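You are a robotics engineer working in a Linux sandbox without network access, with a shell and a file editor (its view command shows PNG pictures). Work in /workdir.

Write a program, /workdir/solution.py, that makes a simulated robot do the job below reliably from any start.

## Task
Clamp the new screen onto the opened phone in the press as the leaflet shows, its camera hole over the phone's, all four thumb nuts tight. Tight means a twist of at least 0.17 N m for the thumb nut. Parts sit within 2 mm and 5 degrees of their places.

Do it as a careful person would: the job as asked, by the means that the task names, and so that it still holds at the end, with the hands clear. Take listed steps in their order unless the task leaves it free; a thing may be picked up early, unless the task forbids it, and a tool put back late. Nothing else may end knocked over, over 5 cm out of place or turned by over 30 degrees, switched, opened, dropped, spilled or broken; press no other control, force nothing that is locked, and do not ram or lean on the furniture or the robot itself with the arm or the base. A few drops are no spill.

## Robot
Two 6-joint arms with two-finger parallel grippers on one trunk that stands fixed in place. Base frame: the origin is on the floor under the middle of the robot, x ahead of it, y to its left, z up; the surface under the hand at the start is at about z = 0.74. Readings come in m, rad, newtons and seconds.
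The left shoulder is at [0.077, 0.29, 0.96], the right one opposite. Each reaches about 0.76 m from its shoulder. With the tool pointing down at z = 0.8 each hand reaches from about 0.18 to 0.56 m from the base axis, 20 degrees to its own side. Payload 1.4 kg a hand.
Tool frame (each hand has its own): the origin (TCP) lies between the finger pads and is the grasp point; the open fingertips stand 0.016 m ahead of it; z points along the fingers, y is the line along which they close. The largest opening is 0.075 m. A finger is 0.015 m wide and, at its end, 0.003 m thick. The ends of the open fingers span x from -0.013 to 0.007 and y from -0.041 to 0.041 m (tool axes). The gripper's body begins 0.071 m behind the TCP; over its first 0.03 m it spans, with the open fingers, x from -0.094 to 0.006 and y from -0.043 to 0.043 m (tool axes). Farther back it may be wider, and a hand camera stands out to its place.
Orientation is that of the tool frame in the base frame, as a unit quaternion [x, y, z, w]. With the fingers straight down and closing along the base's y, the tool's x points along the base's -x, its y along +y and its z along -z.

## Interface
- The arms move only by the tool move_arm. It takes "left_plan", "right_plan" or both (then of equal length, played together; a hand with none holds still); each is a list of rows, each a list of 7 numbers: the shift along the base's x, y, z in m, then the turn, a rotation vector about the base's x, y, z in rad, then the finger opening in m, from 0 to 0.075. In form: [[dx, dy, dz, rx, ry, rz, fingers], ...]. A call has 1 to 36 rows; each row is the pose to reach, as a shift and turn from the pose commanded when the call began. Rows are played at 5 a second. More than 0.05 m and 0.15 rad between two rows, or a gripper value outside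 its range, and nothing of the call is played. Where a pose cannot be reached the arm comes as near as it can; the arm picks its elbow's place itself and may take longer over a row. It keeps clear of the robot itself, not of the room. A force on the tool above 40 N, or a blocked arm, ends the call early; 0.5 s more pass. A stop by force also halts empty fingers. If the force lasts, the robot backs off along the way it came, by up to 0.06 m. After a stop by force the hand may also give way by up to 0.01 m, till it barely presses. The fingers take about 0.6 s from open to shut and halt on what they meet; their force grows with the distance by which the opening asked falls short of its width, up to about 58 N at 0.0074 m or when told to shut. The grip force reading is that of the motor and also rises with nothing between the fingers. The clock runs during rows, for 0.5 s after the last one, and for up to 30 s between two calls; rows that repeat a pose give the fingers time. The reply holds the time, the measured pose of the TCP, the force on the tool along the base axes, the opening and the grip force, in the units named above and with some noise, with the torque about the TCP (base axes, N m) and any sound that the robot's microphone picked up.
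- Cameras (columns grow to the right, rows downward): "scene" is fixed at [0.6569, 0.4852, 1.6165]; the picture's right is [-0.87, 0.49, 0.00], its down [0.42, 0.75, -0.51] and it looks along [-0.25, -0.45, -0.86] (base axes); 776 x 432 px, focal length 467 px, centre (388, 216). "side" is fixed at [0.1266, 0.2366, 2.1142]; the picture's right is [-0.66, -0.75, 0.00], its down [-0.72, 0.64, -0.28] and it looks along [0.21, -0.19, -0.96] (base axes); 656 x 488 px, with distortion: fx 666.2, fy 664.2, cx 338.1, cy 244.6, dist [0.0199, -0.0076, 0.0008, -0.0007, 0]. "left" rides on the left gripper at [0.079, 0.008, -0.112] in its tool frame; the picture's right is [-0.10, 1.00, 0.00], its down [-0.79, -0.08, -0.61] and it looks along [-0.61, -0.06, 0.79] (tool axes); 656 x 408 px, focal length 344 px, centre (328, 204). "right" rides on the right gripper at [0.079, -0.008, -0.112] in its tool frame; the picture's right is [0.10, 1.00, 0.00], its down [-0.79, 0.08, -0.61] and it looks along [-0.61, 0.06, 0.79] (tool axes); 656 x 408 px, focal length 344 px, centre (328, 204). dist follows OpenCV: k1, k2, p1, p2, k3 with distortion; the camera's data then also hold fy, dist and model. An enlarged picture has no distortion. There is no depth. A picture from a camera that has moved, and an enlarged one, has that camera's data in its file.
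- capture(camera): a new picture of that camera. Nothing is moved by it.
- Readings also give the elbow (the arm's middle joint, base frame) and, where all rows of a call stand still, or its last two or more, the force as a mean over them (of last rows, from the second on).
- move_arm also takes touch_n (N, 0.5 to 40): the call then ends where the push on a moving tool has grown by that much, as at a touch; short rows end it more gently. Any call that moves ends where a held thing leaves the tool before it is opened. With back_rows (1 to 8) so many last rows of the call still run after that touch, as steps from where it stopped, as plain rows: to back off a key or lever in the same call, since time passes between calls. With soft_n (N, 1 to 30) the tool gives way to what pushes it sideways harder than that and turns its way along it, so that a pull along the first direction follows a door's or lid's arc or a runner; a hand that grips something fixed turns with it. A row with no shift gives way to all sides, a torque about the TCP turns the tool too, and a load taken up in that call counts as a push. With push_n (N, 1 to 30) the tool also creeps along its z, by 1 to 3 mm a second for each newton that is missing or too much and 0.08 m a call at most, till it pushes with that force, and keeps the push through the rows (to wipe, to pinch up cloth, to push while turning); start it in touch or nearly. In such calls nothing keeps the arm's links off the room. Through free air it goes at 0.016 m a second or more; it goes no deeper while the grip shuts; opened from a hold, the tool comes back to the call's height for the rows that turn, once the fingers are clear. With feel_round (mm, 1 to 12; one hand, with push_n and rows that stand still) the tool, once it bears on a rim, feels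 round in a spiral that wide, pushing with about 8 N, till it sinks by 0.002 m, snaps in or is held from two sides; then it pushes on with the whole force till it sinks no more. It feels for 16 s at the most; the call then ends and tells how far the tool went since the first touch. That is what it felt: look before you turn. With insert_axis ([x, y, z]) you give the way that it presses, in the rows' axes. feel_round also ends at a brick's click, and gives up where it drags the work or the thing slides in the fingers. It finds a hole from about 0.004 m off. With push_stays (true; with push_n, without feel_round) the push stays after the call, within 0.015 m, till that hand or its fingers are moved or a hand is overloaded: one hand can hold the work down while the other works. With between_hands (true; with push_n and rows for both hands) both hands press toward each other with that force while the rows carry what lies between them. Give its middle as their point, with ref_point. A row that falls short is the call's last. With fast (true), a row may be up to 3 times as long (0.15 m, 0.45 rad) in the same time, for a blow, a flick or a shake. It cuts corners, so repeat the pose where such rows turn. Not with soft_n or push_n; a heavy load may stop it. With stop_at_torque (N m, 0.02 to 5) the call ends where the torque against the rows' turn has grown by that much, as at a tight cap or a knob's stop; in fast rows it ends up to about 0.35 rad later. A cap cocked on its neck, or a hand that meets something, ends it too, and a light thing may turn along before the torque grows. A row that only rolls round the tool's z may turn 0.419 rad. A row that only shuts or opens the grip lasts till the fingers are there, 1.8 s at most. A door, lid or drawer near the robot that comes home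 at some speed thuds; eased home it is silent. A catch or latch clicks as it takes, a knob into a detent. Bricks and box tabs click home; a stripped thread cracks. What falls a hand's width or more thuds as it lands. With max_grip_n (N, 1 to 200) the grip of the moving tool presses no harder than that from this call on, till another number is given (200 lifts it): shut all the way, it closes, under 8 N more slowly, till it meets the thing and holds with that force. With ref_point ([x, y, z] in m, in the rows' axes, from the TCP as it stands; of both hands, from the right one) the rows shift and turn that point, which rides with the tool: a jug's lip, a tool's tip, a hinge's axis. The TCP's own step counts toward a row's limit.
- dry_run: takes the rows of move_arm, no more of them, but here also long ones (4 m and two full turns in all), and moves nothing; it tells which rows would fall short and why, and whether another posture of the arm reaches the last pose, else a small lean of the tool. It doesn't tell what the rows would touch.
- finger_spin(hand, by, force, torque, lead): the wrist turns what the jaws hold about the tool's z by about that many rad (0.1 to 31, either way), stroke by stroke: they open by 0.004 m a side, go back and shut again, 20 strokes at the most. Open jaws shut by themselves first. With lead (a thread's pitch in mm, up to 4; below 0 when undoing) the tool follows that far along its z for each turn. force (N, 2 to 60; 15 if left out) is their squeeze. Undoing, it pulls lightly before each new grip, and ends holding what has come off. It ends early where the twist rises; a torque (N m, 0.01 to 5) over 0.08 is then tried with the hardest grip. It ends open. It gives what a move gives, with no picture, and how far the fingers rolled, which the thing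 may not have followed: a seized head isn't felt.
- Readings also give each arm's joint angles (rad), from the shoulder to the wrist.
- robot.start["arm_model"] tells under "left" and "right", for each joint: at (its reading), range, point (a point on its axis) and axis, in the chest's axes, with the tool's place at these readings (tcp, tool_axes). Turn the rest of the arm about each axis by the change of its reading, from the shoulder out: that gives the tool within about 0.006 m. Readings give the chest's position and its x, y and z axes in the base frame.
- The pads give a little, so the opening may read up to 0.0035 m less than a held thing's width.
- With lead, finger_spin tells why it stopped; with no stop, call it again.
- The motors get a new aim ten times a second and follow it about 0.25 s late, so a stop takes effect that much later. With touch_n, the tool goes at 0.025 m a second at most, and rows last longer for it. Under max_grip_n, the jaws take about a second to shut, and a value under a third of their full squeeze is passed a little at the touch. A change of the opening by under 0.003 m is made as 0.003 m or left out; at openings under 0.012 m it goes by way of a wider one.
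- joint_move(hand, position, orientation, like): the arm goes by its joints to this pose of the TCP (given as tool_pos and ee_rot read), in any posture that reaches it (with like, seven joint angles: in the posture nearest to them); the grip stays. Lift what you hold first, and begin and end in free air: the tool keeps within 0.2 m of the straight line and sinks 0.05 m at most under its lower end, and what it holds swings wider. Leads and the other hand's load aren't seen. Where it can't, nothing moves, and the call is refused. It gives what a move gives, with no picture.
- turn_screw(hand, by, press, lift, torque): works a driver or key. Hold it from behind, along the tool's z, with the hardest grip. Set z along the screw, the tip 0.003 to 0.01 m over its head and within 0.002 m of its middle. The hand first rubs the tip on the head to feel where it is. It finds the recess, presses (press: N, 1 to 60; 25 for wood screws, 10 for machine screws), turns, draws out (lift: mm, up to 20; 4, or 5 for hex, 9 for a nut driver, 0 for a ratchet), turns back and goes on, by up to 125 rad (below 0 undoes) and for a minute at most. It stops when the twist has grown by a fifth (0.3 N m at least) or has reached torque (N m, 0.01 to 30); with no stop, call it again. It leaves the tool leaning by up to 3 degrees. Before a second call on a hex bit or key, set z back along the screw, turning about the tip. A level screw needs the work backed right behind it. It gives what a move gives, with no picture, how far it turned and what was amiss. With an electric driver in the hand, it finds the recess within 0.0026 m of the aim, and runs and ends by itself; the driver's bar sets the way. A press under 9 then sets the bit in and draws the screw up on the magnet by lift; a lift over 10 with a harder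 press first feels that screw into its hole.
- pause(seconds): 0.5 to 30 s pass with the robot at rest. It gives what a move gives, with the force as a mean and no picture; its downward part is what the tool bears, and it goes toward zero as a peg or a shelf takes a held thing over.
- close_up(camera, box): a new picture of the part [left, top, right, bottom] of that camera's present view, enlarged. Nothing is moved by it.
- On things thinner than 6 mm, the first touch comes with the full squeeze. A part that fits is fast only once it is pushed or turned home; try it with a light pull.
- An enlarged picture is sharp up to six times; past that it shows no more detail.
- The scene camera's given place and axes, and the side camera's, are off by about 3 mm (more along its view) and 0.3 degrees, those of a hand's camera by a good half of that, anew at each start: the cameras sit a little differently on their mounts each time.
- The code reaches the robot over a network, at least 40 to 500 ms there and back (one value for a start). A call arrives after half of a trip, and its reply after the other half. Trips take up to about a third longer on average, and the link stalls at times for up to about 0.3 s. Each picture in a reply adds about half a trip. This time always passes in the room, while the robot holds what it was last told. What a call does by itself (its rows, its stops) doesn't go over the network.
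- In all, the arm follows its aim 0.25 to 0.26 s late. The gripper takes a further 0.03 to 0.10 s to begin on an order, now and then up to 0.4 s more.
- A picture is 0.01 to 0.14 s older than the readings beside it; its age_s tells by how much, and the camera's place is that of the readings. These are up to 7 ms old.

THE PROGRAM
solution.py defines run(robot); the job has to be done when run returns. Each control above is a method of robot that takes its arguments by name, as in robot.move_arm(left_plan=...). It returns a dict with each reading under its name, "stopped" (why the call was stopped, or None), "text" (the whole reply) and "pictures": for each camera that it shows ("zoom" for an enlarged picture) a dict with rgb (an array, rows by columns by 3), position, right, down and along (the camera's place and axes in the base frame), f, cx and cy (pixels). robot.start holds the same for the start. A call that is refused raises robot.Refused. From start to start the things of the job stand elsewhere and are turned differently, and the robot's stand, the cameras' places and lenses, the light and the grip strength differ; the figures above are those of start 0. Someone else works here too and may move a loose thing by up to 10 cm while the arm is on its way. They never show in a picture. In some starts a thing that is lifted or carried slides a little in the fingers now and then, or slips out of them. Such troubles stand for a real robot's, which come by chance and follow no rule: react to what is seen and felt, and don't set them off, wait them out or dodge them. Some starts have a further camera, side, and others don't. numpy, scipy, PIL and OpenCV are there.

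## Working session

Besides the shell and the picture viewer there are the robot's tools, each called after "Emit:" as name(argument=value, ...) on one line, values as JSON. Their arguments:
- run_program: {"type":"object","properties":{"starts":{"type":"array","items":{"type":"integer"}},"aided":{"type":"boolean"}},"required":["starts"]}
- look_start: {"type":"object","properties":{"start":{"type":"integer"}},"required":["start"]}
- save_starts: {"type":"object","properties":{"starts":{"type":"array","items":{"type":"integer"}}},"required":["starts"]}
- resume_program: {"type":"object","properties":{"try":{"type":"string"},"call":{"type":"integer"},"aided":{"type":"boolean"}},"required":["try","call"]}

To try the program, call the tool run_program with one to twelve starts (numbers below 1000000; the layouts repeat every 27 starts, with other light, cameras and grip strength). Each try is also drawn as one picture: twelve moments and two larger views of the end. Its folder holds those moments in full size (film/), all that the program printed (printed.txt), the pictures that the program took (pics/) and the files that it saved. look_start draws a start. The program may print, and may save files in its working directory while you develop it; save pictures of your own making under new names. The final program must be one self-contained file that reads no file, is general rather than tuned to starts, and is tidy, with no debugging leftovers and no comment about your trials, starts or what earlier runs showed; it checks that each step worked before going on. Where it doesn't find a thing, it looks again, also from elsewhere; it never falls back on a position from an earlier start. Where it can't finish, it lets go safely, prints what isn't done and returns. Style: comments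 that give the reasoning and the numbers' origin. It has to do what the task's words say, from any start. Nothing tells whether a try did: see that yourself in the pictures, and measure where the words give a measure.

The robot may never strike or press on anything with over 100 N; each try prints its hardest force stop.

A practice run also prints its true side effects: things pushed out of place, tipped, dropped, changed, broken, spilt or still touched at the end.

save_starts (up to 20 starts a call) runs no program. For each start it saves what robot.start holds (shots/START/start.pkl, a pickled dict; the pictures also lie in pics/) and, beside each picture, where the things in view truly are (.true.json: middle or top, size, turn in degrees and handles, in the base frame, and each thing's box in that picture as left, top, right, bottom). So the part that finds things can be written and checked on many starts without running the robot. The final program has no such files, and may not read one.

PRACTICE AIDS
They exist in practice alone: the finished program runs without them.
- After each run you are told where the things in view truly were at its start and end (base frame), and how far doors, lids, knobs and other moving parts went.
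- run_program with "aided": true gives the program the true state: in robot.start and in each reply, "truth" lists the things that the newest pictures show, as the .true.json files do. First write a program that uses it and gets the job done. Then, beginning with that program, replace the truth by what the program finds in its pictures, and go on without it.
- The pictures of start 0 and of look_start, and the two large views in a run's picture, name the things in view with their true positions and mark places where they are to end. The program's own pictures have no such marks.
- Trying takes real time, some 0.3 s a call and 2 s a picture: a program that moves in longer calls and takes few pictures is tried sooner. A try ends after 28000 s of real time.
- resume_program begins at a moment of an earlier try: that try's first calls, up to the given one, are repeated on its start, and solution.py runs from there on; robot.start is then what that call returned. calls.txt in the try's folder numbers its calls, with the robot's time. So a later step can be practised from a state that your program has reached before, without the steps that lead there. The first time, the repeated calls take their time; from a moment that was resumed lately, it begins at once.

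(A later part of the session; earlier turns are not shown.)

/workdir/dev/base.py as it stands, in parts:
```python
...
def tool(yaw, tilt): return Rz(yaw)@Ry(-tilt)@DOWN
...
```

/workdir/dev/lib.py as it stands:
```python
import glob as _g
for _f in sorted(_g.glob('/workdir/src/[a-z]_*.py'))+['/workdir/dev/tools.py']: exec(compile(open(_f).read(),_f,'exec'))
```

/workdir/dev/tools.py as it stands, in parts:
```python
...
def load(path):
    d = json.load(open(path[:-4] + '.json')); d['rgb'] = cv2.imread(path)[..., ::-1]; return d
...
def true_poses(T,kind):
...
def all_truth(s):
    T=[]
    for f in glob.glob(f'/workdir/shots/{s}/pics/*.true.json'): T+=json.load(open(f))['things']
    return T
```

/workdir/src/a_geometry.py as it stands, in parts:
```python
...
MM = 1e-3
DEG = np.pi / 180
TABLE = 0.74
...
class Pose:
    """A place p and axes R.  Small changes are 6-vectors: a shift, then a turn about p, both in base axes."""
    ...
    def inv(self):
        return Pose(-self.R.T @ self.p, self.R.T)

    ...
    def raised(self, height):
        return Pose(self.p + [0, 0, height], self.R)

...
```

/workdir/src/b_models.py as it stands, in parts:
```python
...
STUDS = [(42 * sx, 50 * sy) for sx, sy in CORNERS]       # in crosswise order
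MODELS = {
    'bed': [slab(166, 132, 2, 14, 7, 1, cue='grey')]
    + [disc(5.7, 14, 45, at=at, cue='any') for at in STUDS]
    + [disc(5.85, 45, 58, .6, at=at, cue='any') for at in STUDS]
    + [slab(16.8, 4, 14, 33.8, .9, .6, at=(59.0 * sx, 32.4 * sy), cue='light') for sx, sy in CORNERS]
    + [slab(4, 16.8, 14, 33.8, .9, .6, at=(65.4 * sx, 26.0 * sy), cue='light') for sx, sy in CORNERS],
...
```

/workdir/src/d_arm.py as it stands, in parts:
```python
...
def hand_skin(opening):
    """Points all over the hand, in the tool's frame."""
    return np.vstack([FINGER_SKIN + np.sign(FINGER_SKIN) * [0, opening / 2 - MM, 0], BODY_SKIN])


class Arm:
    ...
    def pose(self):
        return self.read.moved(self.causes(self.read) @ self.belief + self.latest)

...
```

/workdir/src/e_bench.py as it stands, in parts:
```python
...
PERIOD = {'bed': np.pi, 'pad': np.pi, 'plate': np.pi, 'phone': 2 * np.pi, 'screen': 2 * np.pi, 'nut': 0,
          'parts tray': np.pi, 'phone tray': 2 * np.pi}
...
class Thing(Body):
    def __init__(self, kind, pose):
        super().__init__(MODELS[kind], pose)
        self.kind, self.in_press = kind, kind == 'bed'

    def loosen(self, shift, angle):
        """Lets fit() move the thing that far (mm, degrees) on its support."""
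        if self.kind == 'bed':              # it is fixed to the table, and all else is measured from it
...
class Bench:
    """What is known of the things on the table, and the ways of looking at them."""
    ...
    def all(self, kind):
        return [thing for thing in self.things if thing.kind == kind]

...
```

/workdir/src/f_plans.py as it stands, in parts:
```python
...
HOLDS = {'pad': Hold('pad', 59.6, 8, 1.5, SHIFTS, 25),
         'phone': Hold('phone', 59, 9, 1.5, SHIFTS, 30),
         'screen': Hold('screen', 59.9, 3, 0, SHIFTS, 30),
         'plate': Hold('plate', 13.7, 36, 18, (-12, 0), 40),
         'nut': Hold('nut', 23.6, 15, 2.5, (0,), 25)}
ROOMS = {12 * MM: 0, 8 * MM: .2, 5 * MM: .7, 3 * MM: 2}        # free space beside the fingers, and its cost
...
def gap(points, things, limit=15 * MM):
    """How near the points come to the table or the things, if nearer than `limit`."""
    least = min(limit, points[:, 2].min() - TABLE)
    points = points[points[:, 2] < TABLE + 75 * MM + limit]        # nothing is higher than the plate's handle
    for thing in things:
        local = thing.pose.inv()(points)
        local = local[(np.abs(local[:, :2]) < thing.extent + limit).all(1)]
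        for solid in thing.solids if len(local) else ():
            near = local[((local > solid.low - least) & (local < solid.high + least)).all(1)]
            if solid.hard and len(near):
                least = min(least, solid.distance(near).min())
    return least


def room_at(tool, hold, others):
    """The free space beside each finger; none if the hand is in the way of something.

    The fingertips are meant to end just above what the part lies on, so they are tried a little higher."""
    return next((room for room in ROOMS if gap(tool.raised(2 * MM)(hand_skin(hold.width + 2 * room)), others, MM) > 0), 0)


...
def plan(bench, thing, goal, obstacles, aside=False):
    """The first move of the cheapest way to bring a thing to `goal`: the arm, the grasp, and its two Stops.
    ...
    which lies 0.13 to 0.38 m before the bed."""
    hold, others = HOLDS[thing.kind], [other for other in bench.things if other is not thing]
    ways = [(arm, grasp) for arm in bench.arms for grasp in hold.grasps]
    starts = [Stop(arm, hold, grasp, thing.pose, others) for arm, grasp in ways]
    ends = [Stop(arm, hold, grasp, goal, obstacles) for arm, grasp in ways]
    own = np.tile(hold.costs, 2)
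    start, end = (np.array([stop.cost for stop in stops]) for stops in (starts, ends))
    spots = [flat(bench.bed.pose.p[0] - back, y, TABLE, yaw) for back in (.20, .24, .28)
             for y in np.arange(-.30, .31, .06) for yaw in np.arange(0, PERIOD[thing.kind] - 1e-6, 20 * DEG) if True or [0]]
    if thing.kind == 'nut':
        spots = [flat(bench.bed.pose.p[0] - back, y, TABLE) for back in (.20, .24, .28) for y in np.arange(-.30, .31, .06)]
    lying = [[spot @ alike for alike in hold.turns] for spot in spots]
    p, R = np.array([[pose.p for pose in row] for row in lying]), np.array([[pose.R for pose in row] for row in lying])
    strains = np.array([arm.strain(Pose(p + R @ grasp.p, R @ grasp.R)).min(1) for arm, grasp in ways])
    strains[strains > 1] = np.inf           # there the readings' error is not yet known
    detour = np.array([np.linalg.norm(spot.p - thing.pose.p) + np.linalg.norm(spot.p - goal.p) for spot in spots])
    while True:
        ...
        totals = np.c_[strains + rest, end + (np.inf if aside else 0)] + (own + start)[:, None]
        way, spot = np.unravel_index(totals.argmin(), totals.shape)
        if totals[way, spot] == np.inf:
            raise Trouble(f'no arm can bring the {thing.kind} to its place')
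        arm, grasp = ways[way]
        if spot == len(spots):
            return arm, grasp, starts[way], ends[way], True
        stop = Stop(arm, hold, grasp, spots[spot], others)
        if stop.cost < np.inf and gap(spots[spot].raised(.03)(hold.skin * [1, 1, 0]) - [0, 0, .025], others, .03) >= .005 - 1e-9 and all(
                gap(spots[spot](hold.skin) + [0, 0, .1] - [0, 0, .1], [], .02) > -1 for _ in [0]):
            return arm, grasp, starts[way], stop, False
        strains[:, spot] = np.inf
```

```bash
cd /workdir && python3 - <<'EOF'
s=open('src/f_plans.py').read()
s=s.replace('''    """How near the points come to the table or the things, if nearer than `limit`."""
    least = min(limit, points[:, 2].min() - TABLE)
    points = points[points[:, 2] < TABLE + 75 * MM + limit]        # nothing is higher than the plate's handle
    for thing in things:
        local = thing.pose.inv()(points)
        local = local[(np.abs(local[:, :2]) < thing.extent + limit).all(1)]
''','''    """How near the points come to the things, if nearer than `limit`."""
    least = limit
    for thing in things:
        local = thing.pose.inv()(points)
        local = local[((local > thing.low - limit) & (local < thing.high + limit)).all(1)]
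''')
s=s.replace('''    return next((room for room in ROOMS if gap(tool.raised(2 * MM)(hand_skin(hold.width + 2 * room)), others, MM) > 0), 0)
''','''    for room in ROOMS:
        points = tool.raised(2 * MM)(hand_skin(hold.width + 2 * room))
        if points[:, 2].min() > TABLE and gap(points, others, MM) > 0:
            return room
    return 0
''')
a=s.index('             for y in np.arange(-.30, .31, .06) for yaw'); b=s.index('    lying =')
s=s[:a]+'''             for y in np.arange(-.30, .31, .06) for yaw in np.arange(0, PERIOD[thing.kind] or 1e-6, 20 * DEG)]
'''+s[b:]
a=s.index('        if stop.cost < np.inf and'); b=s.index('            return arm, grasp, starts[way], stop, False')
s=s[:a]+'''        if stop.cost < np.inf and gap(stop.pose(hold.skin), others, .03) > .025:
'''+s[b:]
open('src/f_plans.py','w').write(s)
s=open('src/e_bench.py').read()
s=s.replace('''        self.kind, self.in_press = kind, kind == 'bed'
''','''        self.kind, self.in_press = kind, kind == 'bed'
        self.low = np.min([solid.low for solid in self.solids], 0)
        self.high = np.max([solid.high for solid in self.solids], 0)
''')
open('src/e_bench.py','w').write(s)
EOF
cat > dev/p1.py <<'EOF'
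exec(open('/workdir/dev/lib.py').read())
import sys
class FakeRobot:
    def __init__(s,n): s.start=pickle.load(open(f'/workdir/shots/{n}/start.pkl','rb'))
def world(n):
    B=Bench(FakeRobot(n)); T=all_truth(n)
    for k in MODELS:
        for p in true_poses(T,k):
            if k=='screen': p.p[2]=(p.p[2]+p.top)/2-.0015+(.003 if p.true_tilt>2 else 0)
            B.things.append(Thing(k,p))
    B.bed=B.all('bed')[0]; return B
def describe(r):
    arm,g,a,b,final=r; t=a.pose@g
    lean=np.arccos(-g.R[2,2]); al=(g.p[0]+10*MM*g.R[0,2])*np.sign(-g.R[0,0])
    return '%s lean %2.0f along %3.0f hd %4.0f c %.1f o%2.0f -> (%.2f %.2f %4.0f) c %.1f o%2.0f'%(arm.hand[0],lean/DEG,al/MM,np.arctan2(-t.R[0,1],t.R[1,1])/DEG,a.cost,a.opening/MM,*b.pose.p[:2],b.pose.yaw/DEG,b.cost,b.opening/MM)
if __name__=='__main__':
  for n in map(int,sys.argv[1:]):
    B=world(n); print('==',n,B.bed.pose.p[:2]); stack=[B.bed]; t0=time.time()
    def bring(th,goal,aside=False):
        out=[]
        for k in range(4):
            try: r=plan(B,th,goal,[t for t in B.things if t is not th],aside)
            except Trouble as e: out.append(str(e)); break
            out.append(describe(r)); th.pose=r[3].pose
            if r[4] or aside: break
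        print('  ',th.kind.ljust(6),' | '.join(out))
    S=B.all('screen')[0]
    for kind,z in [('pad',14),('phone',22),('screen',31),('plate',34)]:
        if kind=='phone' and gap(B.all('phone')[0].pose.raised(.004)(HOLDS['phone'].skin),[S])<.012: bring(S,B.bed.pose.raised(.031),True)
        bring(B.all(kind)[0],B.bed.pose.raised(z*MM))
    for nut,at in zip(B.all('nut'),STUDS): bring(nut,B.bed.pose@Pose([at[0]*MM,at[1]*MM,.052]))
    print('   %.1fs'%(time.time()-t0))
EOF
python3 dev/p1.py 0 7 12 13 18 5
```

```text
== 0 [0.51 0.09]
   pad    r lean 36 along   0 hd   -5 c 2.0 o63 -> (0.51 0.09    0) c 0.7 o72
   screen l lean  0 along  -0 hd   95 c 0.1 o72 -> (0.31 0.18   60) c 0.0 o72
   phone  l lean 20 along   0 hd    6 c 0.0 o71 -> (0.51 0.09    0) c 0.1 o71
   screen l lean 20 along   0 hd   60 c 0.0 o72 -> (0.51 0.09    0) c 0.1 o72
   plate  l lean 36 along -12 hd   -5 c 0.4 o26 -> (0.51 0.09    0) c 0.0 o26
   nut    l lean 24 along   0 hd  -50 c 0.0 o36 -> (0.55 0.14  -15) c 0.1 o36
   nut    l lean 24 along   0 hd  -50 c 0.1 o36 -> (0.47 0.04  -30) c 0.0 o36
   nut    l lean 28 along   0 hd  -50 c 0.2 o36 -> (0.55 0.04  -30) c 0.2 o36
   nut    l lean 32 along   0 hd  -50 c 0.5 o36 -> (0.47 0.14  -15) c 0.0 o36
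   6.5s
== 7 [ 0.51 -0.01]
   pad    r lean 24 along   0 hd   -3 c 0.0 o72 -> (0.51 -0.01    0) c 0.2 o72
   screen l lean 12 along   0 hd  -40 c 0.0 o72 -> (0.31 0.06   40) c 0.0 o72
   phone  l lean 24 along -12 hd    5 c 0.0 o71 -> (0.51 -0.01    0) c 0.2 o71
   screen r lean 24 along   0 hd   40 c 0.0 o72 -> (0.51 -0.01    0) c 0.2 o72
   plate  r lean 24 along -12 hd   -3 c 0.0 o26 -> (0.51 -0.01    0) c 0.2 o26
   nut    l lean 28 along   0 hd  -48 c 0.2 o36 -> (0.55 0.04  -30) c 0.2 o36
   nut    r lean 16 along   0 hd   12 c 0.0 o36 -> (0.47 -0.06   30) c 0.1 o36
   nut    r lean 24 along   0 hd   12 c 0.0 o36 -> (0.55 -0.06   30) c 0.3 o36
   nut    r lean 24 along   0 hd   -3 c 0.0 o36 -> (0.47 0.04   45) c 0.2 o36
   6.2s
== 12 [0.56 0.04]
   pad    r lean 36 along   0 hd   -7 c 0.0 o72 -> (0.56 0.04    0) c 0.7 o72
   screen l lean  0 along  -0 hd -100 c 1.1 o72 -> (0.36 0.12 -120) c 0.0 o72
   phone  l lean 28 along -12 hd  -26 c 0.0 o71 -> (0.56 0.04    0) c 0.2 o71
   screen l lean 28 along -12 hd -120 c 0.0 o72 -> (0.56 0.04    0) c 0.2 o72
   plate  r lean 36 along -12 hd   -7 c 0.0 o26 -> (0.56 0.04    0) c 0.6 o26
   nut    l lean 32 along   0 hd  -37 c 0.1 o36 -> (0.60 0.09  -15) c 0.3 o36
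   nut    r lean 24 along   0 hd   23 c 0.0 o36 -> (0.52 -0.01   30) c 0.2 o36
   nut    r lean 36 along   0 hd   23 c 0.0 o36 -> (0.60 -0.01   30) c 0.6 o36
   nut    r lean 36 along   0 hd    8 c 0.0 o36 -> (0.52 0.09   45) c 0.3 o36
   6.0s
== 13 [0.61 0.04]
   pad    r lean 40 along -36 hd    1 c 0.0 o72 -> (0.61 0.04    0) c 0.8 o68
   phone  l lean 36 along -12 hd  -12 c 0.0 o71 -> (0.61 0.04    0) c 0.3 o71
   screen l lean 16 along  -0 hd   33 c 0.1 o72 -> (0.41 0.18 -100) c 0.1 o72 | l lean 32 along -24 hd -100 c 0.0 o72 -> (0.61 0.04    0) c 0.4 o72
   plate  r lean 44 along -12 hd    1 c 0.0 o26 -> (0.61 0.04    0) c 1.2 o26
   nut    l lean 40 along   0 hd  -44 c 0.1 o36 -> (0.65 0.09  -15) c 0.5 o36
   nut    r lean 32 along   0 hd   16 c 0.0 o36 -> (0.57 -0.01   30) c 0.3 o36
   nut    r lean 44 along   0 hd   16 c 0.0 o36 -> (0.65 -0.01   30) c 1.2 o36
   nut    r lean 12 along   0 hd    1 c 0.0 o36 -> (0.41 -0.06   30) c 0.0 o36 | l lean 28 along   0 hd  -45 c 0.0 o36 -> (0.57 0.09  -15) c 0.2 o36
   6.5s
== 18 [ 0.56 -0.11]
   pad    r lean 24 along -12 hd   12 c 0.1 o72 -> (0.56 -0.11    0) c 0.1 o72
   screen l lean 16 along  -0 hd   14 c 0.1 o72 -> (0.36 0.00   80) c 0.0 o72
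   phone  r lean 36 along -12 hd    6 c 0.5 o71 -> (0.56 -0.11    0) c 0.0 o71
   screen r lean 24 along   0 hd   80 c 0.0 o72 -> (0.56 -0.11    0) c 0.2 o72
   plate  r lean 24 along -12 hd   12 c 0.0 o26 -> (0.56 -0.11    0) c 0.1 o26
   nut    r lean 32 along   0 hd   12 c 0.0 o36 -> (0.60 -0.06   30) c 0.5 o36
   nut    r lean 16 along   0 hd   -3 c 0.0 o36 -> (0.52 -0.16   15) c 0.1 o36
   nut    r lean 28 along   0 hd   -3 c 0.0 o36 -> (0.60 -0.16   15) c 0.2 o36
   nut    r lean 20 along   0 hd  -18 c 0.0 o36 -> (0.52 -0.06   30) c 0.2 o36
   5.8s
== 5 [0.56 0.04]
   pad    r lean 36 along   0 hd   -3 c 2.0 o63 -> (0.56 0.04    0) c 0.7 o72
   phone  l lean 28 along -12 hd    1 c 0.0 o71 -> (0.56 0.04    0) c 0.2 o71
   screen l lean 28 along -12 hd   21 c 0.1 o72 -> (0.56 0.04    0) c 0.2 o72
   plate  r lean 36 along -12 hd   -3 c 0.0 o26 -> (0.56 0.04    0) c 0.6 o26
   nut    l lean 32 along   0 hd  -48 c 0.1 o36 -> (0.60 0.09  -15) c 0.3 o36
   nut    r lean 24 along   0 hd   27 c 0.0 o36 -> (0.52 -0.01   30) c 0.2 o36
   nut    r lean 36 along   0 hd   12 c 0.0 o36 -> (0.60 -0.01   30) c 0.6 o36
   nut    r lean 36 along   0 hd   12 c 0.0 o36 -> (0.52 0.09   45) c 0.3 o36
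   5.4s
```

```bash
cd /workdir; ls; ls src dev; wc -l src/*; cat dev/build.sh; cat src/a_geometry.py src/b_models.py
```

```text
__pycache__
dev
pics
runs
shots
solution.py
src
start0
dev:
an1.py
an2.py
an3.py
an4.py
an5.py
an6.py
an7.py
base.py
build.sh
cal.py
debug.py
dims.pkl
err0.pkl
kin.py
lib.py
m.png
m2.png
mont.py
p1.py
plot.py
scenes0.png
scenes1.png
scenes2.png
scenes3.png
summ.py
t1.py
t2.py
t3.py
t4.py
t5.py
t6.py
t7.py
tools.py
tri.py
vis.py
x1.py
x2.py

src:
a_geometry.py
b_models.py
c_vision.py
d_arm.py
e_bench.py
f_plans.py
   81 src/a_geometry.py
  122 src/b_models.py
  316 src/c_vision.py
  197 src/d_arm.py
  150 src/e_bench.py
  108 src/f_plans.py
  974 total
#!/bin/bash
# build.sh [experiment.py]: with an argument, a development build with hooks
cd /workdir
if [ -z "$1" ]; then cat src/[a-z]_*.py > solution.py; else cat src/[a-z]_*.py dev/debug.py "$1" > solution.py; fi
python3 -m py_compile solution.py
"""Clamps a new screen onto an opened phone in the screen press.

The leaflet's order is: red pad, phone, screen, clear plate, four thumb nuts, with both camera holes at the
end of the bed that is away from the robot.

The arms are soft and their readings are off by millimetres and degrees, while the bed's guides leave half a
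millimetre.  So nothing is done by dead reckoning: the outlines of small 3-D models are fitted to the pictures,
which tells where the fingers, the held part and the bed are relative to each other, and the arm is moved by
the difference.  Lengths are in metres, except in the models and where MM is written.
"""
import cv2
import numpy as np
from scipy.spatial import ConvexHull
from scipy.spatial.transform import Rotation

MM = 1e-3
DEG = np.pi / 180
TABLE = 0.74


class Trouble(Exception):
    """A step did not work out; the caller may look again and repeat it."""


# ---------------------------------------------------------------------------------------------------- poses

def turn(vector):
    return cv2.Rodrigues(np.array(vector, float))[0]


def unturn(matrix):
    return Rotation.from_matrix(matrix).as_rotvec()


def wrap(angle, period=2 * np.pi):
    return (angle + period / 2) % period - period / 2


class Pose:
    """A place p and axes R.  Small changes are 6-vectors: a shift, then a turn about p, both in base axes."""

    def __init__(self, p=(0, 0, 0), R=None):
        self.p = np.array(p, float)
        self.R = np.eye(3) if R is None else R

    def __matmul__(self, other):
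        return Pose(self.p + self.R @ other.p, self.R @ other.R)

    def __call__(self, points):
        return np.asarray(points) @ self.R.T + self.p

    def inv(self):
        return Pose(-self.R.T @ self.p, self.R.T)

    def moved(self, change):
        return Pose(self.p + change[:3], turn(change[3:]) @ self.R)

    def minus(self, other):
        return np.r_[self.p - other.p, unturn(self.R @ other.R.T)]

    def raised(self, height):
        return Pose(self.p + [0, 0, height], self.R)

    @property
    def yaw(self):
        return np.arctan2(self.R[1, 0], self.R[0, 0])

    @property
    def tilt(self):
        return np.arccos(np.clip(self.R[2, 2], -1, 1))


def flat(x, y, z, yaw=0.0):
    return Pose([x, y, z], turn([0, 0, yaw]))


def spread(shift, angle, axes=None):
    """Square root of a pose's covariance, from standard deviations in mm and degrees along the given axes."""
    sizes = np.diag(np.r_[np.ones(3) * shift * MM, np.ones(3) * angle * DEG])
    return sizes if axes is None else np.kron(np.eye(2), axes) @ sizes


# --------------------------------------------------------------------------------------------------- models

# What tells the inside of a thing from what is around it: weights on the step in log R, G, B across its
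# outline, divided by a typical step.  Steps in the logarithm do not depend on a camera's gain or colour cast.
CUES = {
    'red': np.array([1, -.5, -.5]) / .40,
    'light': np.array([1, 1, 1]) / .75,
    'dark': np.array([-1, -1, -1]) / .75,
    'gold': np.array([.6, .4, -1]) / .40,
    'green': np.array([-1, 1, 0]) / .30,
    'grey': np.array([.6, -1, .4]) / .10,       # against the green mat
    'blue': np.array([0, -1, 1]) / .25,
    'clear': np.array([1, .3, -.3]) / .12,      # the plate is a thin milky veil
    'any': None,                                # steel mirrors whatever is near
}


class Solid:
    """A convex solid.  With a cue its outline is looked for in pictures; if opaque it hides other outlines, and
    if opaque or `hard` it is in the hand's way."""

    def __init__(self, points, cue=None, opaque=True, hard=False, weight=1.0):
        self.points, self.opaque, self.hard, self.weight = np.array(points) * MM, opaque, opaque or hard, weight
        self.low, self.high = self.points.min(0), self.points.max(0)
        self.cue = list(CUES).index(cue) if cue else None
        self.centre = self.points.mean(0)
        self.radius = np.linalg.norm(self.points - self.centre, axis=1).max()
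        hull = ConvexHull(self.points)
        self.triangles, self.planes = self.points[hull.simplices], np.unique(hull.equations.round(7), axis=0)
        edges = [(np.delete(hull.simplices[i], k), hull.equations[[i, j]])
                 for i, others in enumerate(hull.neighbors) for k, j in enumerate(others)
                 if i < j and hull.equations[i, :3] @ hull.equations[j, :3] < 1 - 1e-7]
        self.edges = self.points[np.array([ends for ends, _ in edges])]
        self.edge_faces = np.array([faces for _, faces in edges])

    def distance(self, points):
        """How far points lie outside the solid (a little too small near its edges)."""
        return (points @ self.planes[:, :3].T + self.planes[:, 3]).max(1)

    def entry(self, origin, rays):
        """How far along each ray it enters the solid; infinite where it misses."""
        slope = rays @ self.planes[:, :3].T
        with np.errstate(divide='ignore', invalid='ignore'):
            t = -(self.planes[:, :3] @ origin + self.planes[:, 3]) / slope
        enter = np.where(slope < 0, t, -np.inf).max(1)
        leave = np.where(slope > 0, t, np.inf).min(1)
        return np.where((enter < leave) & (leave > 0), enter, np.inf)


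def skin(solids, spacing):
    """Points about `spacing` apart all over the solids."""
    points = []
    for a, b, c in np.vstack([solid.triangles for solid in solids]):
        n = int(np.linalg.norm([b - a, c - a, c - b], axis=1).max() / spacing) + 1
        points += [a + (i * (b - a) + j * (c - a)) / n for i in range(n + 1) for j in range(n + 1 - i)]
    points = np.array(points)
    return points[np.unique(np.rint(points / spacing * [1, 2, 1]), axis=0, return_index=True)[1]]


def slab(length, width, low, high, corner=0.0, bevel=0.0, at=(0, 0), **looks):
    """A box with rounded corners and bevelled rims."""
    arc = np.linspace(0, 1, 7 if corner > 2 else 3) if corner else np.array([.5])
    levels = [(low, bevel), (low + bevel, 0), (high - bevel, 0), (high, bevel)] if bevel else [(low, 0), (high, 0)]
    points = []
    for z, inset in levels:
        r = max(corner - inset, 0.01)
        for k, (sx, sy) in enumerate([(1, 1), (-1, 1), (-1, -1), (1, -1)]):
            points += [[at[0] + sx * (length / 2 - inset - r) + r * np.cos(a),
                        at[1] + sy * (width / 2 - inset - r) + r * np.sin(a), z] for a in np.pi / 2 * (k + arc)]
    return Solid(points, **looks)


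def disc(diameter, low, high, bevel=0.0, **more):
    return slab(diameter + .01, diameter + .01, low, high, diameter / 2, bevel, **more)


def patch(length, width, z, **more):
    return slab(length, width, z, z + .05, opaque=False, **more)


def spot(diameter, z, **more):
    return disc(diameter, z, z + .05, opaque=False, **more)


def tray(length, width):
    """The blue outline, the floor, and the four sides of the rim."""
    rims = [slab(length - 14, 5, 0, 11, at=(0, s * (width / 2 - 2.5))) for s in (1, -1)]
    rims += [slab(5, width - 14, 0, 11, at=(s * (length / 2 - 2.5), 0)) for s in (1, -1)]
    return [slab(length, width, 0, 11, 11, 1, cue='blue', opaque=False, weight=.5), slab(length - 8, width - 8, 0, 4)] + rims


# Sizes in mm, as measured in enlarged pictures.  Each model has its origin in the middle of its underside and
# x along its length, toward the camera hole where it has one.
CORNERS = [(1, 1), (-1, -1), (1, -1), (-1, 1)]
STUDS = [(42 * sx, 50 * sy) for sx, sy in CORNERS]       # in crosswise order
MODELS = {
    'bed': [slab(166, 132, 2, 14, 7, 1, cue='grey')]
    + [disc(5.7, 14, 45, at=at, cue='any') for at in STUDS]
    + [disc(5.85, 45, 58, .6, at=at, cue='any') for at in STUDS]
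    + [slab(16.8, 4, 14, 33.8, .9, .6, at=(59.0 * sx, 32.4 * sy), cue='light') for sx, sy in CORNERS]
    + [slab(4, 16.8, 14, 33.8, .9, .6, at=(65.4 * sx, 26.0 * sy), cue='light') for sx, sy in CORNERS],
    'pad': [slab(125.7, 59.6, 0, 8, 4.8, .5, cue='red')],
    'phone': [slab(125.6, 59, 0, 9, 4.5, .7, cue='gold', weight=.4),
              patch(116.1, 50.6, 9, corner=3, cue='light'),
              patch(58.5, 42.3, 9, at=(-12.2, 0), cue='dark'),
              patch(24.3, 42.3, 9, at=(33, 0), cue='green'),
              patch(8.5, 22.2, 9, at=(-50.6, 0), cue='red'),
              spot(8.9, 9, at=(51.5, 0), cue='dark')],
    'screen': [slab(125.9, 59.9, 0, 3, 5, .4, cue='light'),
               patch(93.7, 51.4, 3, at=(-.7, 0), cue='dark'),
               spot(8.9, 3, at=(52.6, 0), cue='dark')],
    'plate': [slab(51.7, 13.7, 12, 36, 1.2, .8, cue='dark'),
              slab(131.7, 123.8, 0, 12, opaque=False, hard=True),
              patch(131.7, 123.8, 11.8, cue='clear'),
              patch(118, 54, 4, cue='clear', weight=.3)]
    + [spot(7.6, 11.8, at=at, cue='any') for at in STUDS],
    'nut': [disc(23.6, 4.4, 15, .4, cue='gold'), spot(8, 15, cue='dark')],
    'parts tray': tray(220, 226),
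    'phone tray': tray(200, 226) + [slab(116, 50, 4, 11, at=(0, 45), cue='any', weight=.3)],
}
```

```bash
cd /workdir; cat src/c_vision.py
```

```text
# --------------------------------------------------------------------------------------------------- vision

class Body:
    """Solids with a pose.  If `doubt` is given, fit() may move it that far from `prior`."""

    def __init__(self, solids, pose, doubt=None):
        self.solids = solids
        self.expect(pose, doubt)

    def expect(self, pose, doubt=None):
        self.pose, self.prior, self.doubt = pose, pose, doubt


class Rider:
    """Solids that move with another body, as the fingers do with the hand."""
    doubt = None

    def __init__(self, solids, carrier, offset=Pose()):
        self.solids, self.carrier, self.offset = solids, carrier, offset

    @property
    def pose(self):
        return self.carrier.pose @ self.offset


def given_pose(picture):
    """The camera's pose as the robot tells it; the axes come rounded and are made square again."""
    u, _, vt = np.linalg.svd(np.array([picture['right'], picture['down'], picture['along']], float).T)
    return Pose(picture['position'], u @ vt)


class View:
    """A picture from a camera that sits at `lens` on the body `mount`."""

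    def __init__(self, picture, mount, lens=Pose()):
        self.rgb = np.ascontiguousarray(picture['rgb'], np.float32)
        self.size = np.array(self.rgb.shape[1::-1])
        self.f = float(picture['f'])
        self.centre = np.array([picture['cx'], picture['cy']]) - .5       # pixel k covers k to k + 1
        self.mount, self.lens = mount, lens

    @property
    def pose(self):
        return self.mount.pose @ self.lens

    def project(self, points):
        local = self.pose.inv()(points)
        depth = np.maximum(local[..., 2], 1e-3)
        return local[..., :2] / depth[..., None] * self.f + self.centre, depth

    def rays(self, pixels):
        xy = (np.asarray(pixels) - self.centre) / self.f
        return np.concatenate([xy, np.ones_like(xy[..., :1])], -1) @ self.pose.R.T

    def slopes(self, points, directions, pivot):
        """How far the points' pixels move along `directions` for a small change of pose about `pivot`."""
        pixels, depth = self.project(points)
        slope = np.c_[directions * self.f, ((self.centre - pixels) * directions).sum(1)] / depth[:, None]
        slope = slope @ self.pose.R.T
        return np.c_[slope, np.cross(points - pivot, slope)]

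    def levelled(self, low, high, z, pixel):
        """The picture as if the camera looked straight down: there a thing looks the same wherever it lies."""
        eye = self.pose.p
        f = (eye[2] - z) / pixel
        size = np.ceil((np.array(high) - low) / pixel).astype(int)
        picture = {'rgb': np.zeros((size[1], size[0], 3)), 'f': f,
                   'cx': (eye[0] - low[0]) / pixel, 'cy': (high[1] - eye[1]) / pixel}
        level = View(picture, Body([], Pose(eye, np.diag([1., -1, -1]))))
        source, depth = self.project(eye + level.rays(np.dstack(np.meshgrid(*map(np.arange, size)))))
        blur = max(0.4 * pixel * self.f / (np.median(depth) * (eye[2] - z)), 0.1)
        level.rgb = cv2.remap(cv2.GaussianBlur(self.rgb, (0, 0), blur), source.astype(np.float32), None,
                              cv2.INTER_LINEAR, borderMode=cv2.BORDER_REPLICATE)
        return level


class Outline:
    """Points on the outlines of some bodies that a view should show, with their outward normals."""

    def __init__(self, view, bodies, hiding=(), spacing=4.0):
        self.view, self.bodies = view, bodies
        self.keep(np.concatenate([self.trace(b, s, spacing) for b, body in enumerate(bodies)
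                                  for s, solid in enumerate(body.solids) if solid.cue is not None]))
        pixels, depth = view.project(self.points())
        self.keep(self.table[(depth > .02) & (pixels > 2).all(1) & (pixels < view.size - 3).all(1)])
        self.keep(self.table[self.unhidden(list(bodies) + list(hiding))])

    def keep(self, table):
        self.table, self.local, self.weight = table, table[:, :3], table[:, 5]
        self.normal = table[:, 3:5] / np.maximum(np.linalg.norm(table[:, 3:5], axis=1, keepdims=True), 1e-12)
        self.body, self.solid, self.cue = table[:, 6:9].T.astype(int)

    def trace(self, b, s, spacing):
        """A solid's outline consists of the edges between a face turned toward the camera and one turned away."""
        pose, solid, eye = self.bodies[b].pose, self.bodies[b].solids[s], self.view.pose
        origin = pose.inv()(eye.p)
        front = solid.edge_faces[..., :3] @ origin + solid.edge_faces[..., 3] > 0
        first, second = (solid.edges[front[:, 0] != front[:, 1]] - origin).transpose(1, 0, 2)
        normal = np.cross(first, second)
        normal *= -np.sign(normal @ (solid.centre - origin))[:, None]
        seen_length = np.arctan2(np.linalg.norm(normal, axis=1), (first * second).sum(1)) * self.view.f
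        run = np.r_[0, np.cumsum(seen_length)]
        along = np.arange(min(spacing, run[-1]) / 2, run[-1], spacing)
        k = np.searchsorted(run, along, side='right') - 1
        points = origin + first[k] + ((along - run[k]) / seen_length[k])[:, None] * (second - first)[k]
        return np.c_[points, normal[k] @ pose.R.T @ eye.R[:, :2], np.tile([solid.weight, b, s, solid.cue], (len(k), 1))]

    def unhidden(self, bodies):
        """False for points behind or within 3 px of something nearer, or in front of something of the same colour."""
        eye = self.view.pose.p
        pixels, depth = self.view.project(self.points())
        rays = [self.view.rays(pixels + aside * self.normal) for aside in (.3, 3)]
        unit = rays[0] / np.linalg.norm(rays[0], axis=1, keepdims=True)
        shown = np.ones(len(depth), bool)
        for b, body in enumerate(bodies):
            pose = body.pose
            origin, own = pose.inv()(eye), self.body == b
            # A ray 3 px beside a point may meet the face that the point lies on somewhat earlier.
            limit = depth - .7 * MM - 12 * depth / self.view.f * own
            for s, solid in enumerate(body.solids):
                if not solid.opaque:
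                    continue
                toward = pose(solid.centre) - eye
                near = shown & (toward @ toward - (unit @ toward) ** 2 < (1.2 * solid.radius) ** 2)
                near &= ~(own & (self.solid == s))
                if near.any():
                    entry = np.minimum(*(solid.entry(origin, ray[near] @ pose.R) for ray in rays))
                    shown[near] = (entry >= limit[near]) & ~((self.cue[near] == solid.cue) & np.isfinite(entry))
        return shown

    def points(self):
        points = np.zeros_like(self.local)
        for b, body in enumerate(self.bodies):
            points[self.body == b] = body.pose(self.local[self.body == b])
        return points

    def scan(self, reach):
        """Notes the colour steps within `reach` px across the outline: where they are and how well they suit."""
        self.start = self.view.project(self.points())[0]
        steps = np.arange(-reach, reach + 1)
        self.place = self.score = np.zeros((len(self.start), len(steps)))
        if not len(self.start):
            return
        lines = self.start[:, None] + np.arange(-reach - 2, reach + 3)[:, None] * self.normal[:, None]
        tangent = self.normal[:, None, ::-1] * [1, -1]
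        colour = np.mean([cv2.remap(self.view.rgb, (lines + k * tangent).astype(np.float32), None, cv2.INTER_LINEAR,
                                    borderMode=cv2.BORDER_REPLICATE) for k in (-1.3, 0, 1.3)], 0)

        def at(values, offset):
            return values[:, 2 + offset:2 + offset + len(steps)]

        log = np.log(colour + 12)           # the offset keeps the grain in black from counting as steps
        step = (at(log, -1) + at(log, -2) - at(log, 1) - at(log, 2)) / 2
        score = np.linalg.norm(step, axis=2) / .35
        for k, cue in enumerate(CUES.values()):
            if cue is not None:
                score[self.cue == k] = step[self.cue == k] @ cue
        before, here, after = (np.linalg.norm(at(colour, k + 1) - at(colour, k - 1), axis=2) for k in (-1, 0, 1))
        peak = (here >= before) & (here > after) & (here > 4)
        self.place = steps + peak * .5 * (before - after) / np.minimum(before - 2 * here + after, -1e-6)
        self.score = peak * np.tanh(np.maximum(score, 0))

    def match(self, width):
        """Each point's distance to its likeliest edge, and the trust in that edge (0 to 1)."""
        pixels = self.view.project(self.points())[0]
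        gap = self.place - ((pixels - self.start) * self.normal).sum(1)[:, None]
        trust = self.score / (1 + (gap / width) ** 2) ** 2
        best = np.arange(len(gap)), trust.argmax(1)
        return gap[best], trust[best]


def support(outlines, bodies, width=2.0):
    """The share of the bodies' outlines that has a suitable edge; a few points alone count for little."""
    found = total = 0
    for outline in outlines:
        chosen = np.array([body in bodies for body in outline.bodies])[outline.body]
        found += outline.weight[chosen] @ outline.match(width)[1][chosen]
        total += outline.weight[chosen].sum()
    return found / (total + 6)


def fit(views, bodies, hiding=(), widths=(6, 3, 1.5), spacing=4.0):
    """Moves the doubtful bodies and cameras till the outlines lie on the pictures' edges (Gauss-Newton).

    Each of `widths` is one round, in which edges much farther off than that many pixels are ignored."""
    free = [body for body in dict.fromkeys(list(bodies) + [view.mount for view in views]) if body.doubt is not None]
    slots = {body: slice(6 * i, 6 * i + 6) for i, body in enumerate(free)}
    for width in widths:
        outlines = [Outline(view, bodies, hiding, spacing) for view in views]
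        for outline in outlines:
            outline.scan(int(2.5 * width) + 2)
        for _ in range(5 if free else 0):
            normal, pull = np.zeros((6 * len(free),) * 2), np.zeros(6 * len(free))
            for body, slot in slots.items():
                normal[slot, slot] = np.linalg.inv(body.doubt @ body.doubt.T)
                pull[slot] = normal[slot, slot] @ body.prior.minus(body.pose)
            for outline in outlines:
                view, points = outline.view, outline.points()
                gap, trust = outline.match(width)
                slopes = np.zeros((len(gap), len(pull)))
                for b, body in enumerate(bodies):
                    if body in slots:
                        own = outline.body == b
                        slopes[own, slots[body]] = view.slopes(points[own], outline.normal[own], body.pose.p)
                if view.mount in slots:
                    slopes[:, slots[view.mount]] = -view.slopes(points, outline.normal, view.mount.pose.p)
                weighted = slopes.T * (trust * outline.weight / (width ** 2 + 1))
                normal += weighted @ slopes
                pull += weighted @ gap
            covariance = np.linalg.inv(normal)
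            for body, slot in slots.items():
                body.pose, body.covariance = body.pose.moved(covariance[slot] @ pull), covariance[slot, slot]
    return outlines


class EdgeMaps(dict):
    """For each cue and each of 16 directions: how much every pixel of a shrunk view looks like such an edge."""

    def __init__(self, view, scale, border):
        small = cv2.resize(view.rgb, None, fx=scale, fy=scale, interpolation=cv2.INTER_AREA)
        self.log, self.scale, self.border = np.log(cv2.GaussianBlur(small, (0, 0), .6) + 12), scale, border

    def __missing__(self, key):
        cue = list(CUES.values())[key[0]]
        channel = self.log @ np.float32(CUES['light'] if cue is None else cue)
        gx, gy = cv2.Sobel(channel, -1, 1, 0), cv2.Sobel(channel, -1, 0, 1)
        size = np.hypot(gx, gy) + 1e-6
        strength = np.tanh(size / 3.5)          # Sobel gives about 3.5 for a soft step of 1
        for k, angle in enumerate(np.float32(np.arange(16) * np.pi / 8)):
            facing = -(gx * np.cos(angle) + gy * np.sin(angle)) / size
            like = strength * np.square(np.square(facing if cue is None else np.maximum(facing, 0)))
            like = cv2.blur(cv2.dilate(like, np.ones((2, 2))), (2, 2), anchor=(0, 0))
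            self[key[0], k] = np.pad(like, self.border)
        return self[key]

    def votes(self, outline, pixels, reach):
        """The outline's mean likeness when drawn at `pixels`, for every shift up to `reach` (x, y)."""
        rx, ry = reach
        total = np.zeros((2 * ry + 1, 2 * rx + 1), np.float32)
        places = np.rint((pixels + .5) * self.scale - .5).astype(int) + self.border
        bins = np.rint(np.arctan2(outline.normal[:, 1], outline.normal[:, 0]) / (np.pi / 8)).astype(int) % 16
        for (x, y), k, cue, weight in zip(places, bins, outline.cue, outline.weight):
            part = self[cue, k][max(y - ry, 0):y + ry + 1, max(x - rx, 0):x + rx + 1]
            if part.shape == total.shape:
                cv2.scaleAdd(part, weight, total, total)
        return total / outline.weight.sum()


def seek(view, mover, bodies, hiding=(), scale=.5, draws=200):
    """Finds `mover`, which is the one body or else the view's mount, from farther off than fit() can.

    Poses drawn from its doubt are slid over the shrunk picture, and the best few are fitted."""
    outline = Outline(view, bodies, hiding)
    if len(outline.table) < 8:
        return
    outline.keep(outline.table[::len(outline.table) // 130 + 1])
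    home, shapes, shifts = view.project(outline.points())[0], [], []
    for draw in np.random.default_rng(0).normal(size=(draws, 6)) * np.linspace(0, 1.4, draws)[:, None] ** .5:
        mover.pose = mover.prior.moved(mover.doubt @ draw)
        pixels = view.project(outline.points())[0]
        shifts.append((pixels - home).mean(0))
        shapes.append(pixels - shifts[-1])
    reach = np.clip(np.ceil(3 * np.std(shifts, 0) * scale).astype(int) + 2, 3, 40)
    maps, guesses = EdgeMaps(view, scale, 2 * reach.max()), []
    for pixels in shapes:
        _, best, _, where = cv2.minMaxLoc(maps.votes(outline, pixels, reach))
        guesses.append((best, pixels + (where - reach) / scale))
    tried, results, movable = [], [], list(dict.fromkeys([mover] + list(bodies)))
    for _, targets in sorted(guesses, key=lambda guess: -guess[0])[:draws // 4]:
        if len(tried) < 5 and all(np.abs(targets - other).mean() * scale > 1.2 for other in tried):
            tried.append(targets)
            for body in movable:
                body.pose = body.prior
            drag(mover, outline, targets)
            fitted = fit([view], bodies, hiding, (2 / scale, 1 / scale), 3 / scale)
            results.append((support(fitted, bodies, 1 / scale), [body.pose for body in movable]))
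    for body, pose in zip(movable, max(results, key=lambda result: result[0])[1]):
        body.pose = pose


def drag(mover, outline, targets):
    """Gives `mover` the likeliest pose that brings the outline's points near the target pixels."""
    view, stiffness = outline.view, np.linalg.inv(mover.doubt @ mover.doubt.T)
    for _ in range(3):
        points = outline.points()
        slopes = np.vstack([view.slopes(points, np.tile(axis, (len(points), 1)), mover.pose.p) for axis in np.eye(2)])
        slopes *= -1 if mover is view.mount else 1
        gaps = (targets - view.project(points)[0]).T.ravel()
        weighted = slopes.T * 10 / len(points)
        pull = weighted @ gaps + stiffness @ mover.prior.minus(mover.pose)
        mover.pose = mover.pose.moved(np.linalg.solve(weighted @ slopes + stiffness, pull))


def sweep(view, solids, low, high, z, period, count, pixel=2 * MM):
    """The likeliest poses of a thing that lies flat at height z between the corners `low` and `high`.

    It looks the same after a turn by `period`."""
    size = max(np.linalg.norm(solid.points[:, :2], axis=1).max() for solid in solids)
    middle, reach = (np.array(low) + high) / 2, np.ceil((np.array(high) - low) / 2 / pixel).astype(int)
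    level = view.levelled(np.array(low) - 1.3 * size, np.array(high) + 1.3 * size, z + 8 * MM, pixel)
    maps, found = EdgeMaps(level, 1, 4), []
    for yaw in np.arange(0, period + 1e-9, 2.5 * pixel / size):       # the far corner moves 2.5 px a step
        outline = Outline(level, [Body(solids, flat(*middle, z, yaw))], spacing=np.clip(size / pixel / 10, 1, 5))
        votes = maps.votes(outline, level.project(outline.points())[0], reach)
        for _ in range(count if period == 0 else 2):
            _, best, _, where = cv2.minMaxLoc(votes)
            found.append((best, flat(*middle + (where - reach) * [pixel, -pixel], z, yaw)))
            cv2.circle(votes, where, int(12 * MM / pixel), 0, -1)
    poses = []
    for _, pose in sorted(found, key=lambda entry: -entry[0]):
        if len(poses) < count and all(np.linalg.norm(pose.p - other.p) > 8 * MM
                                      or abs(wrap(pose.yaw - other.yaw, period + 1e-9)) > 12 * DEG for other in poses):
            poses.append(pose)
    return poses
```

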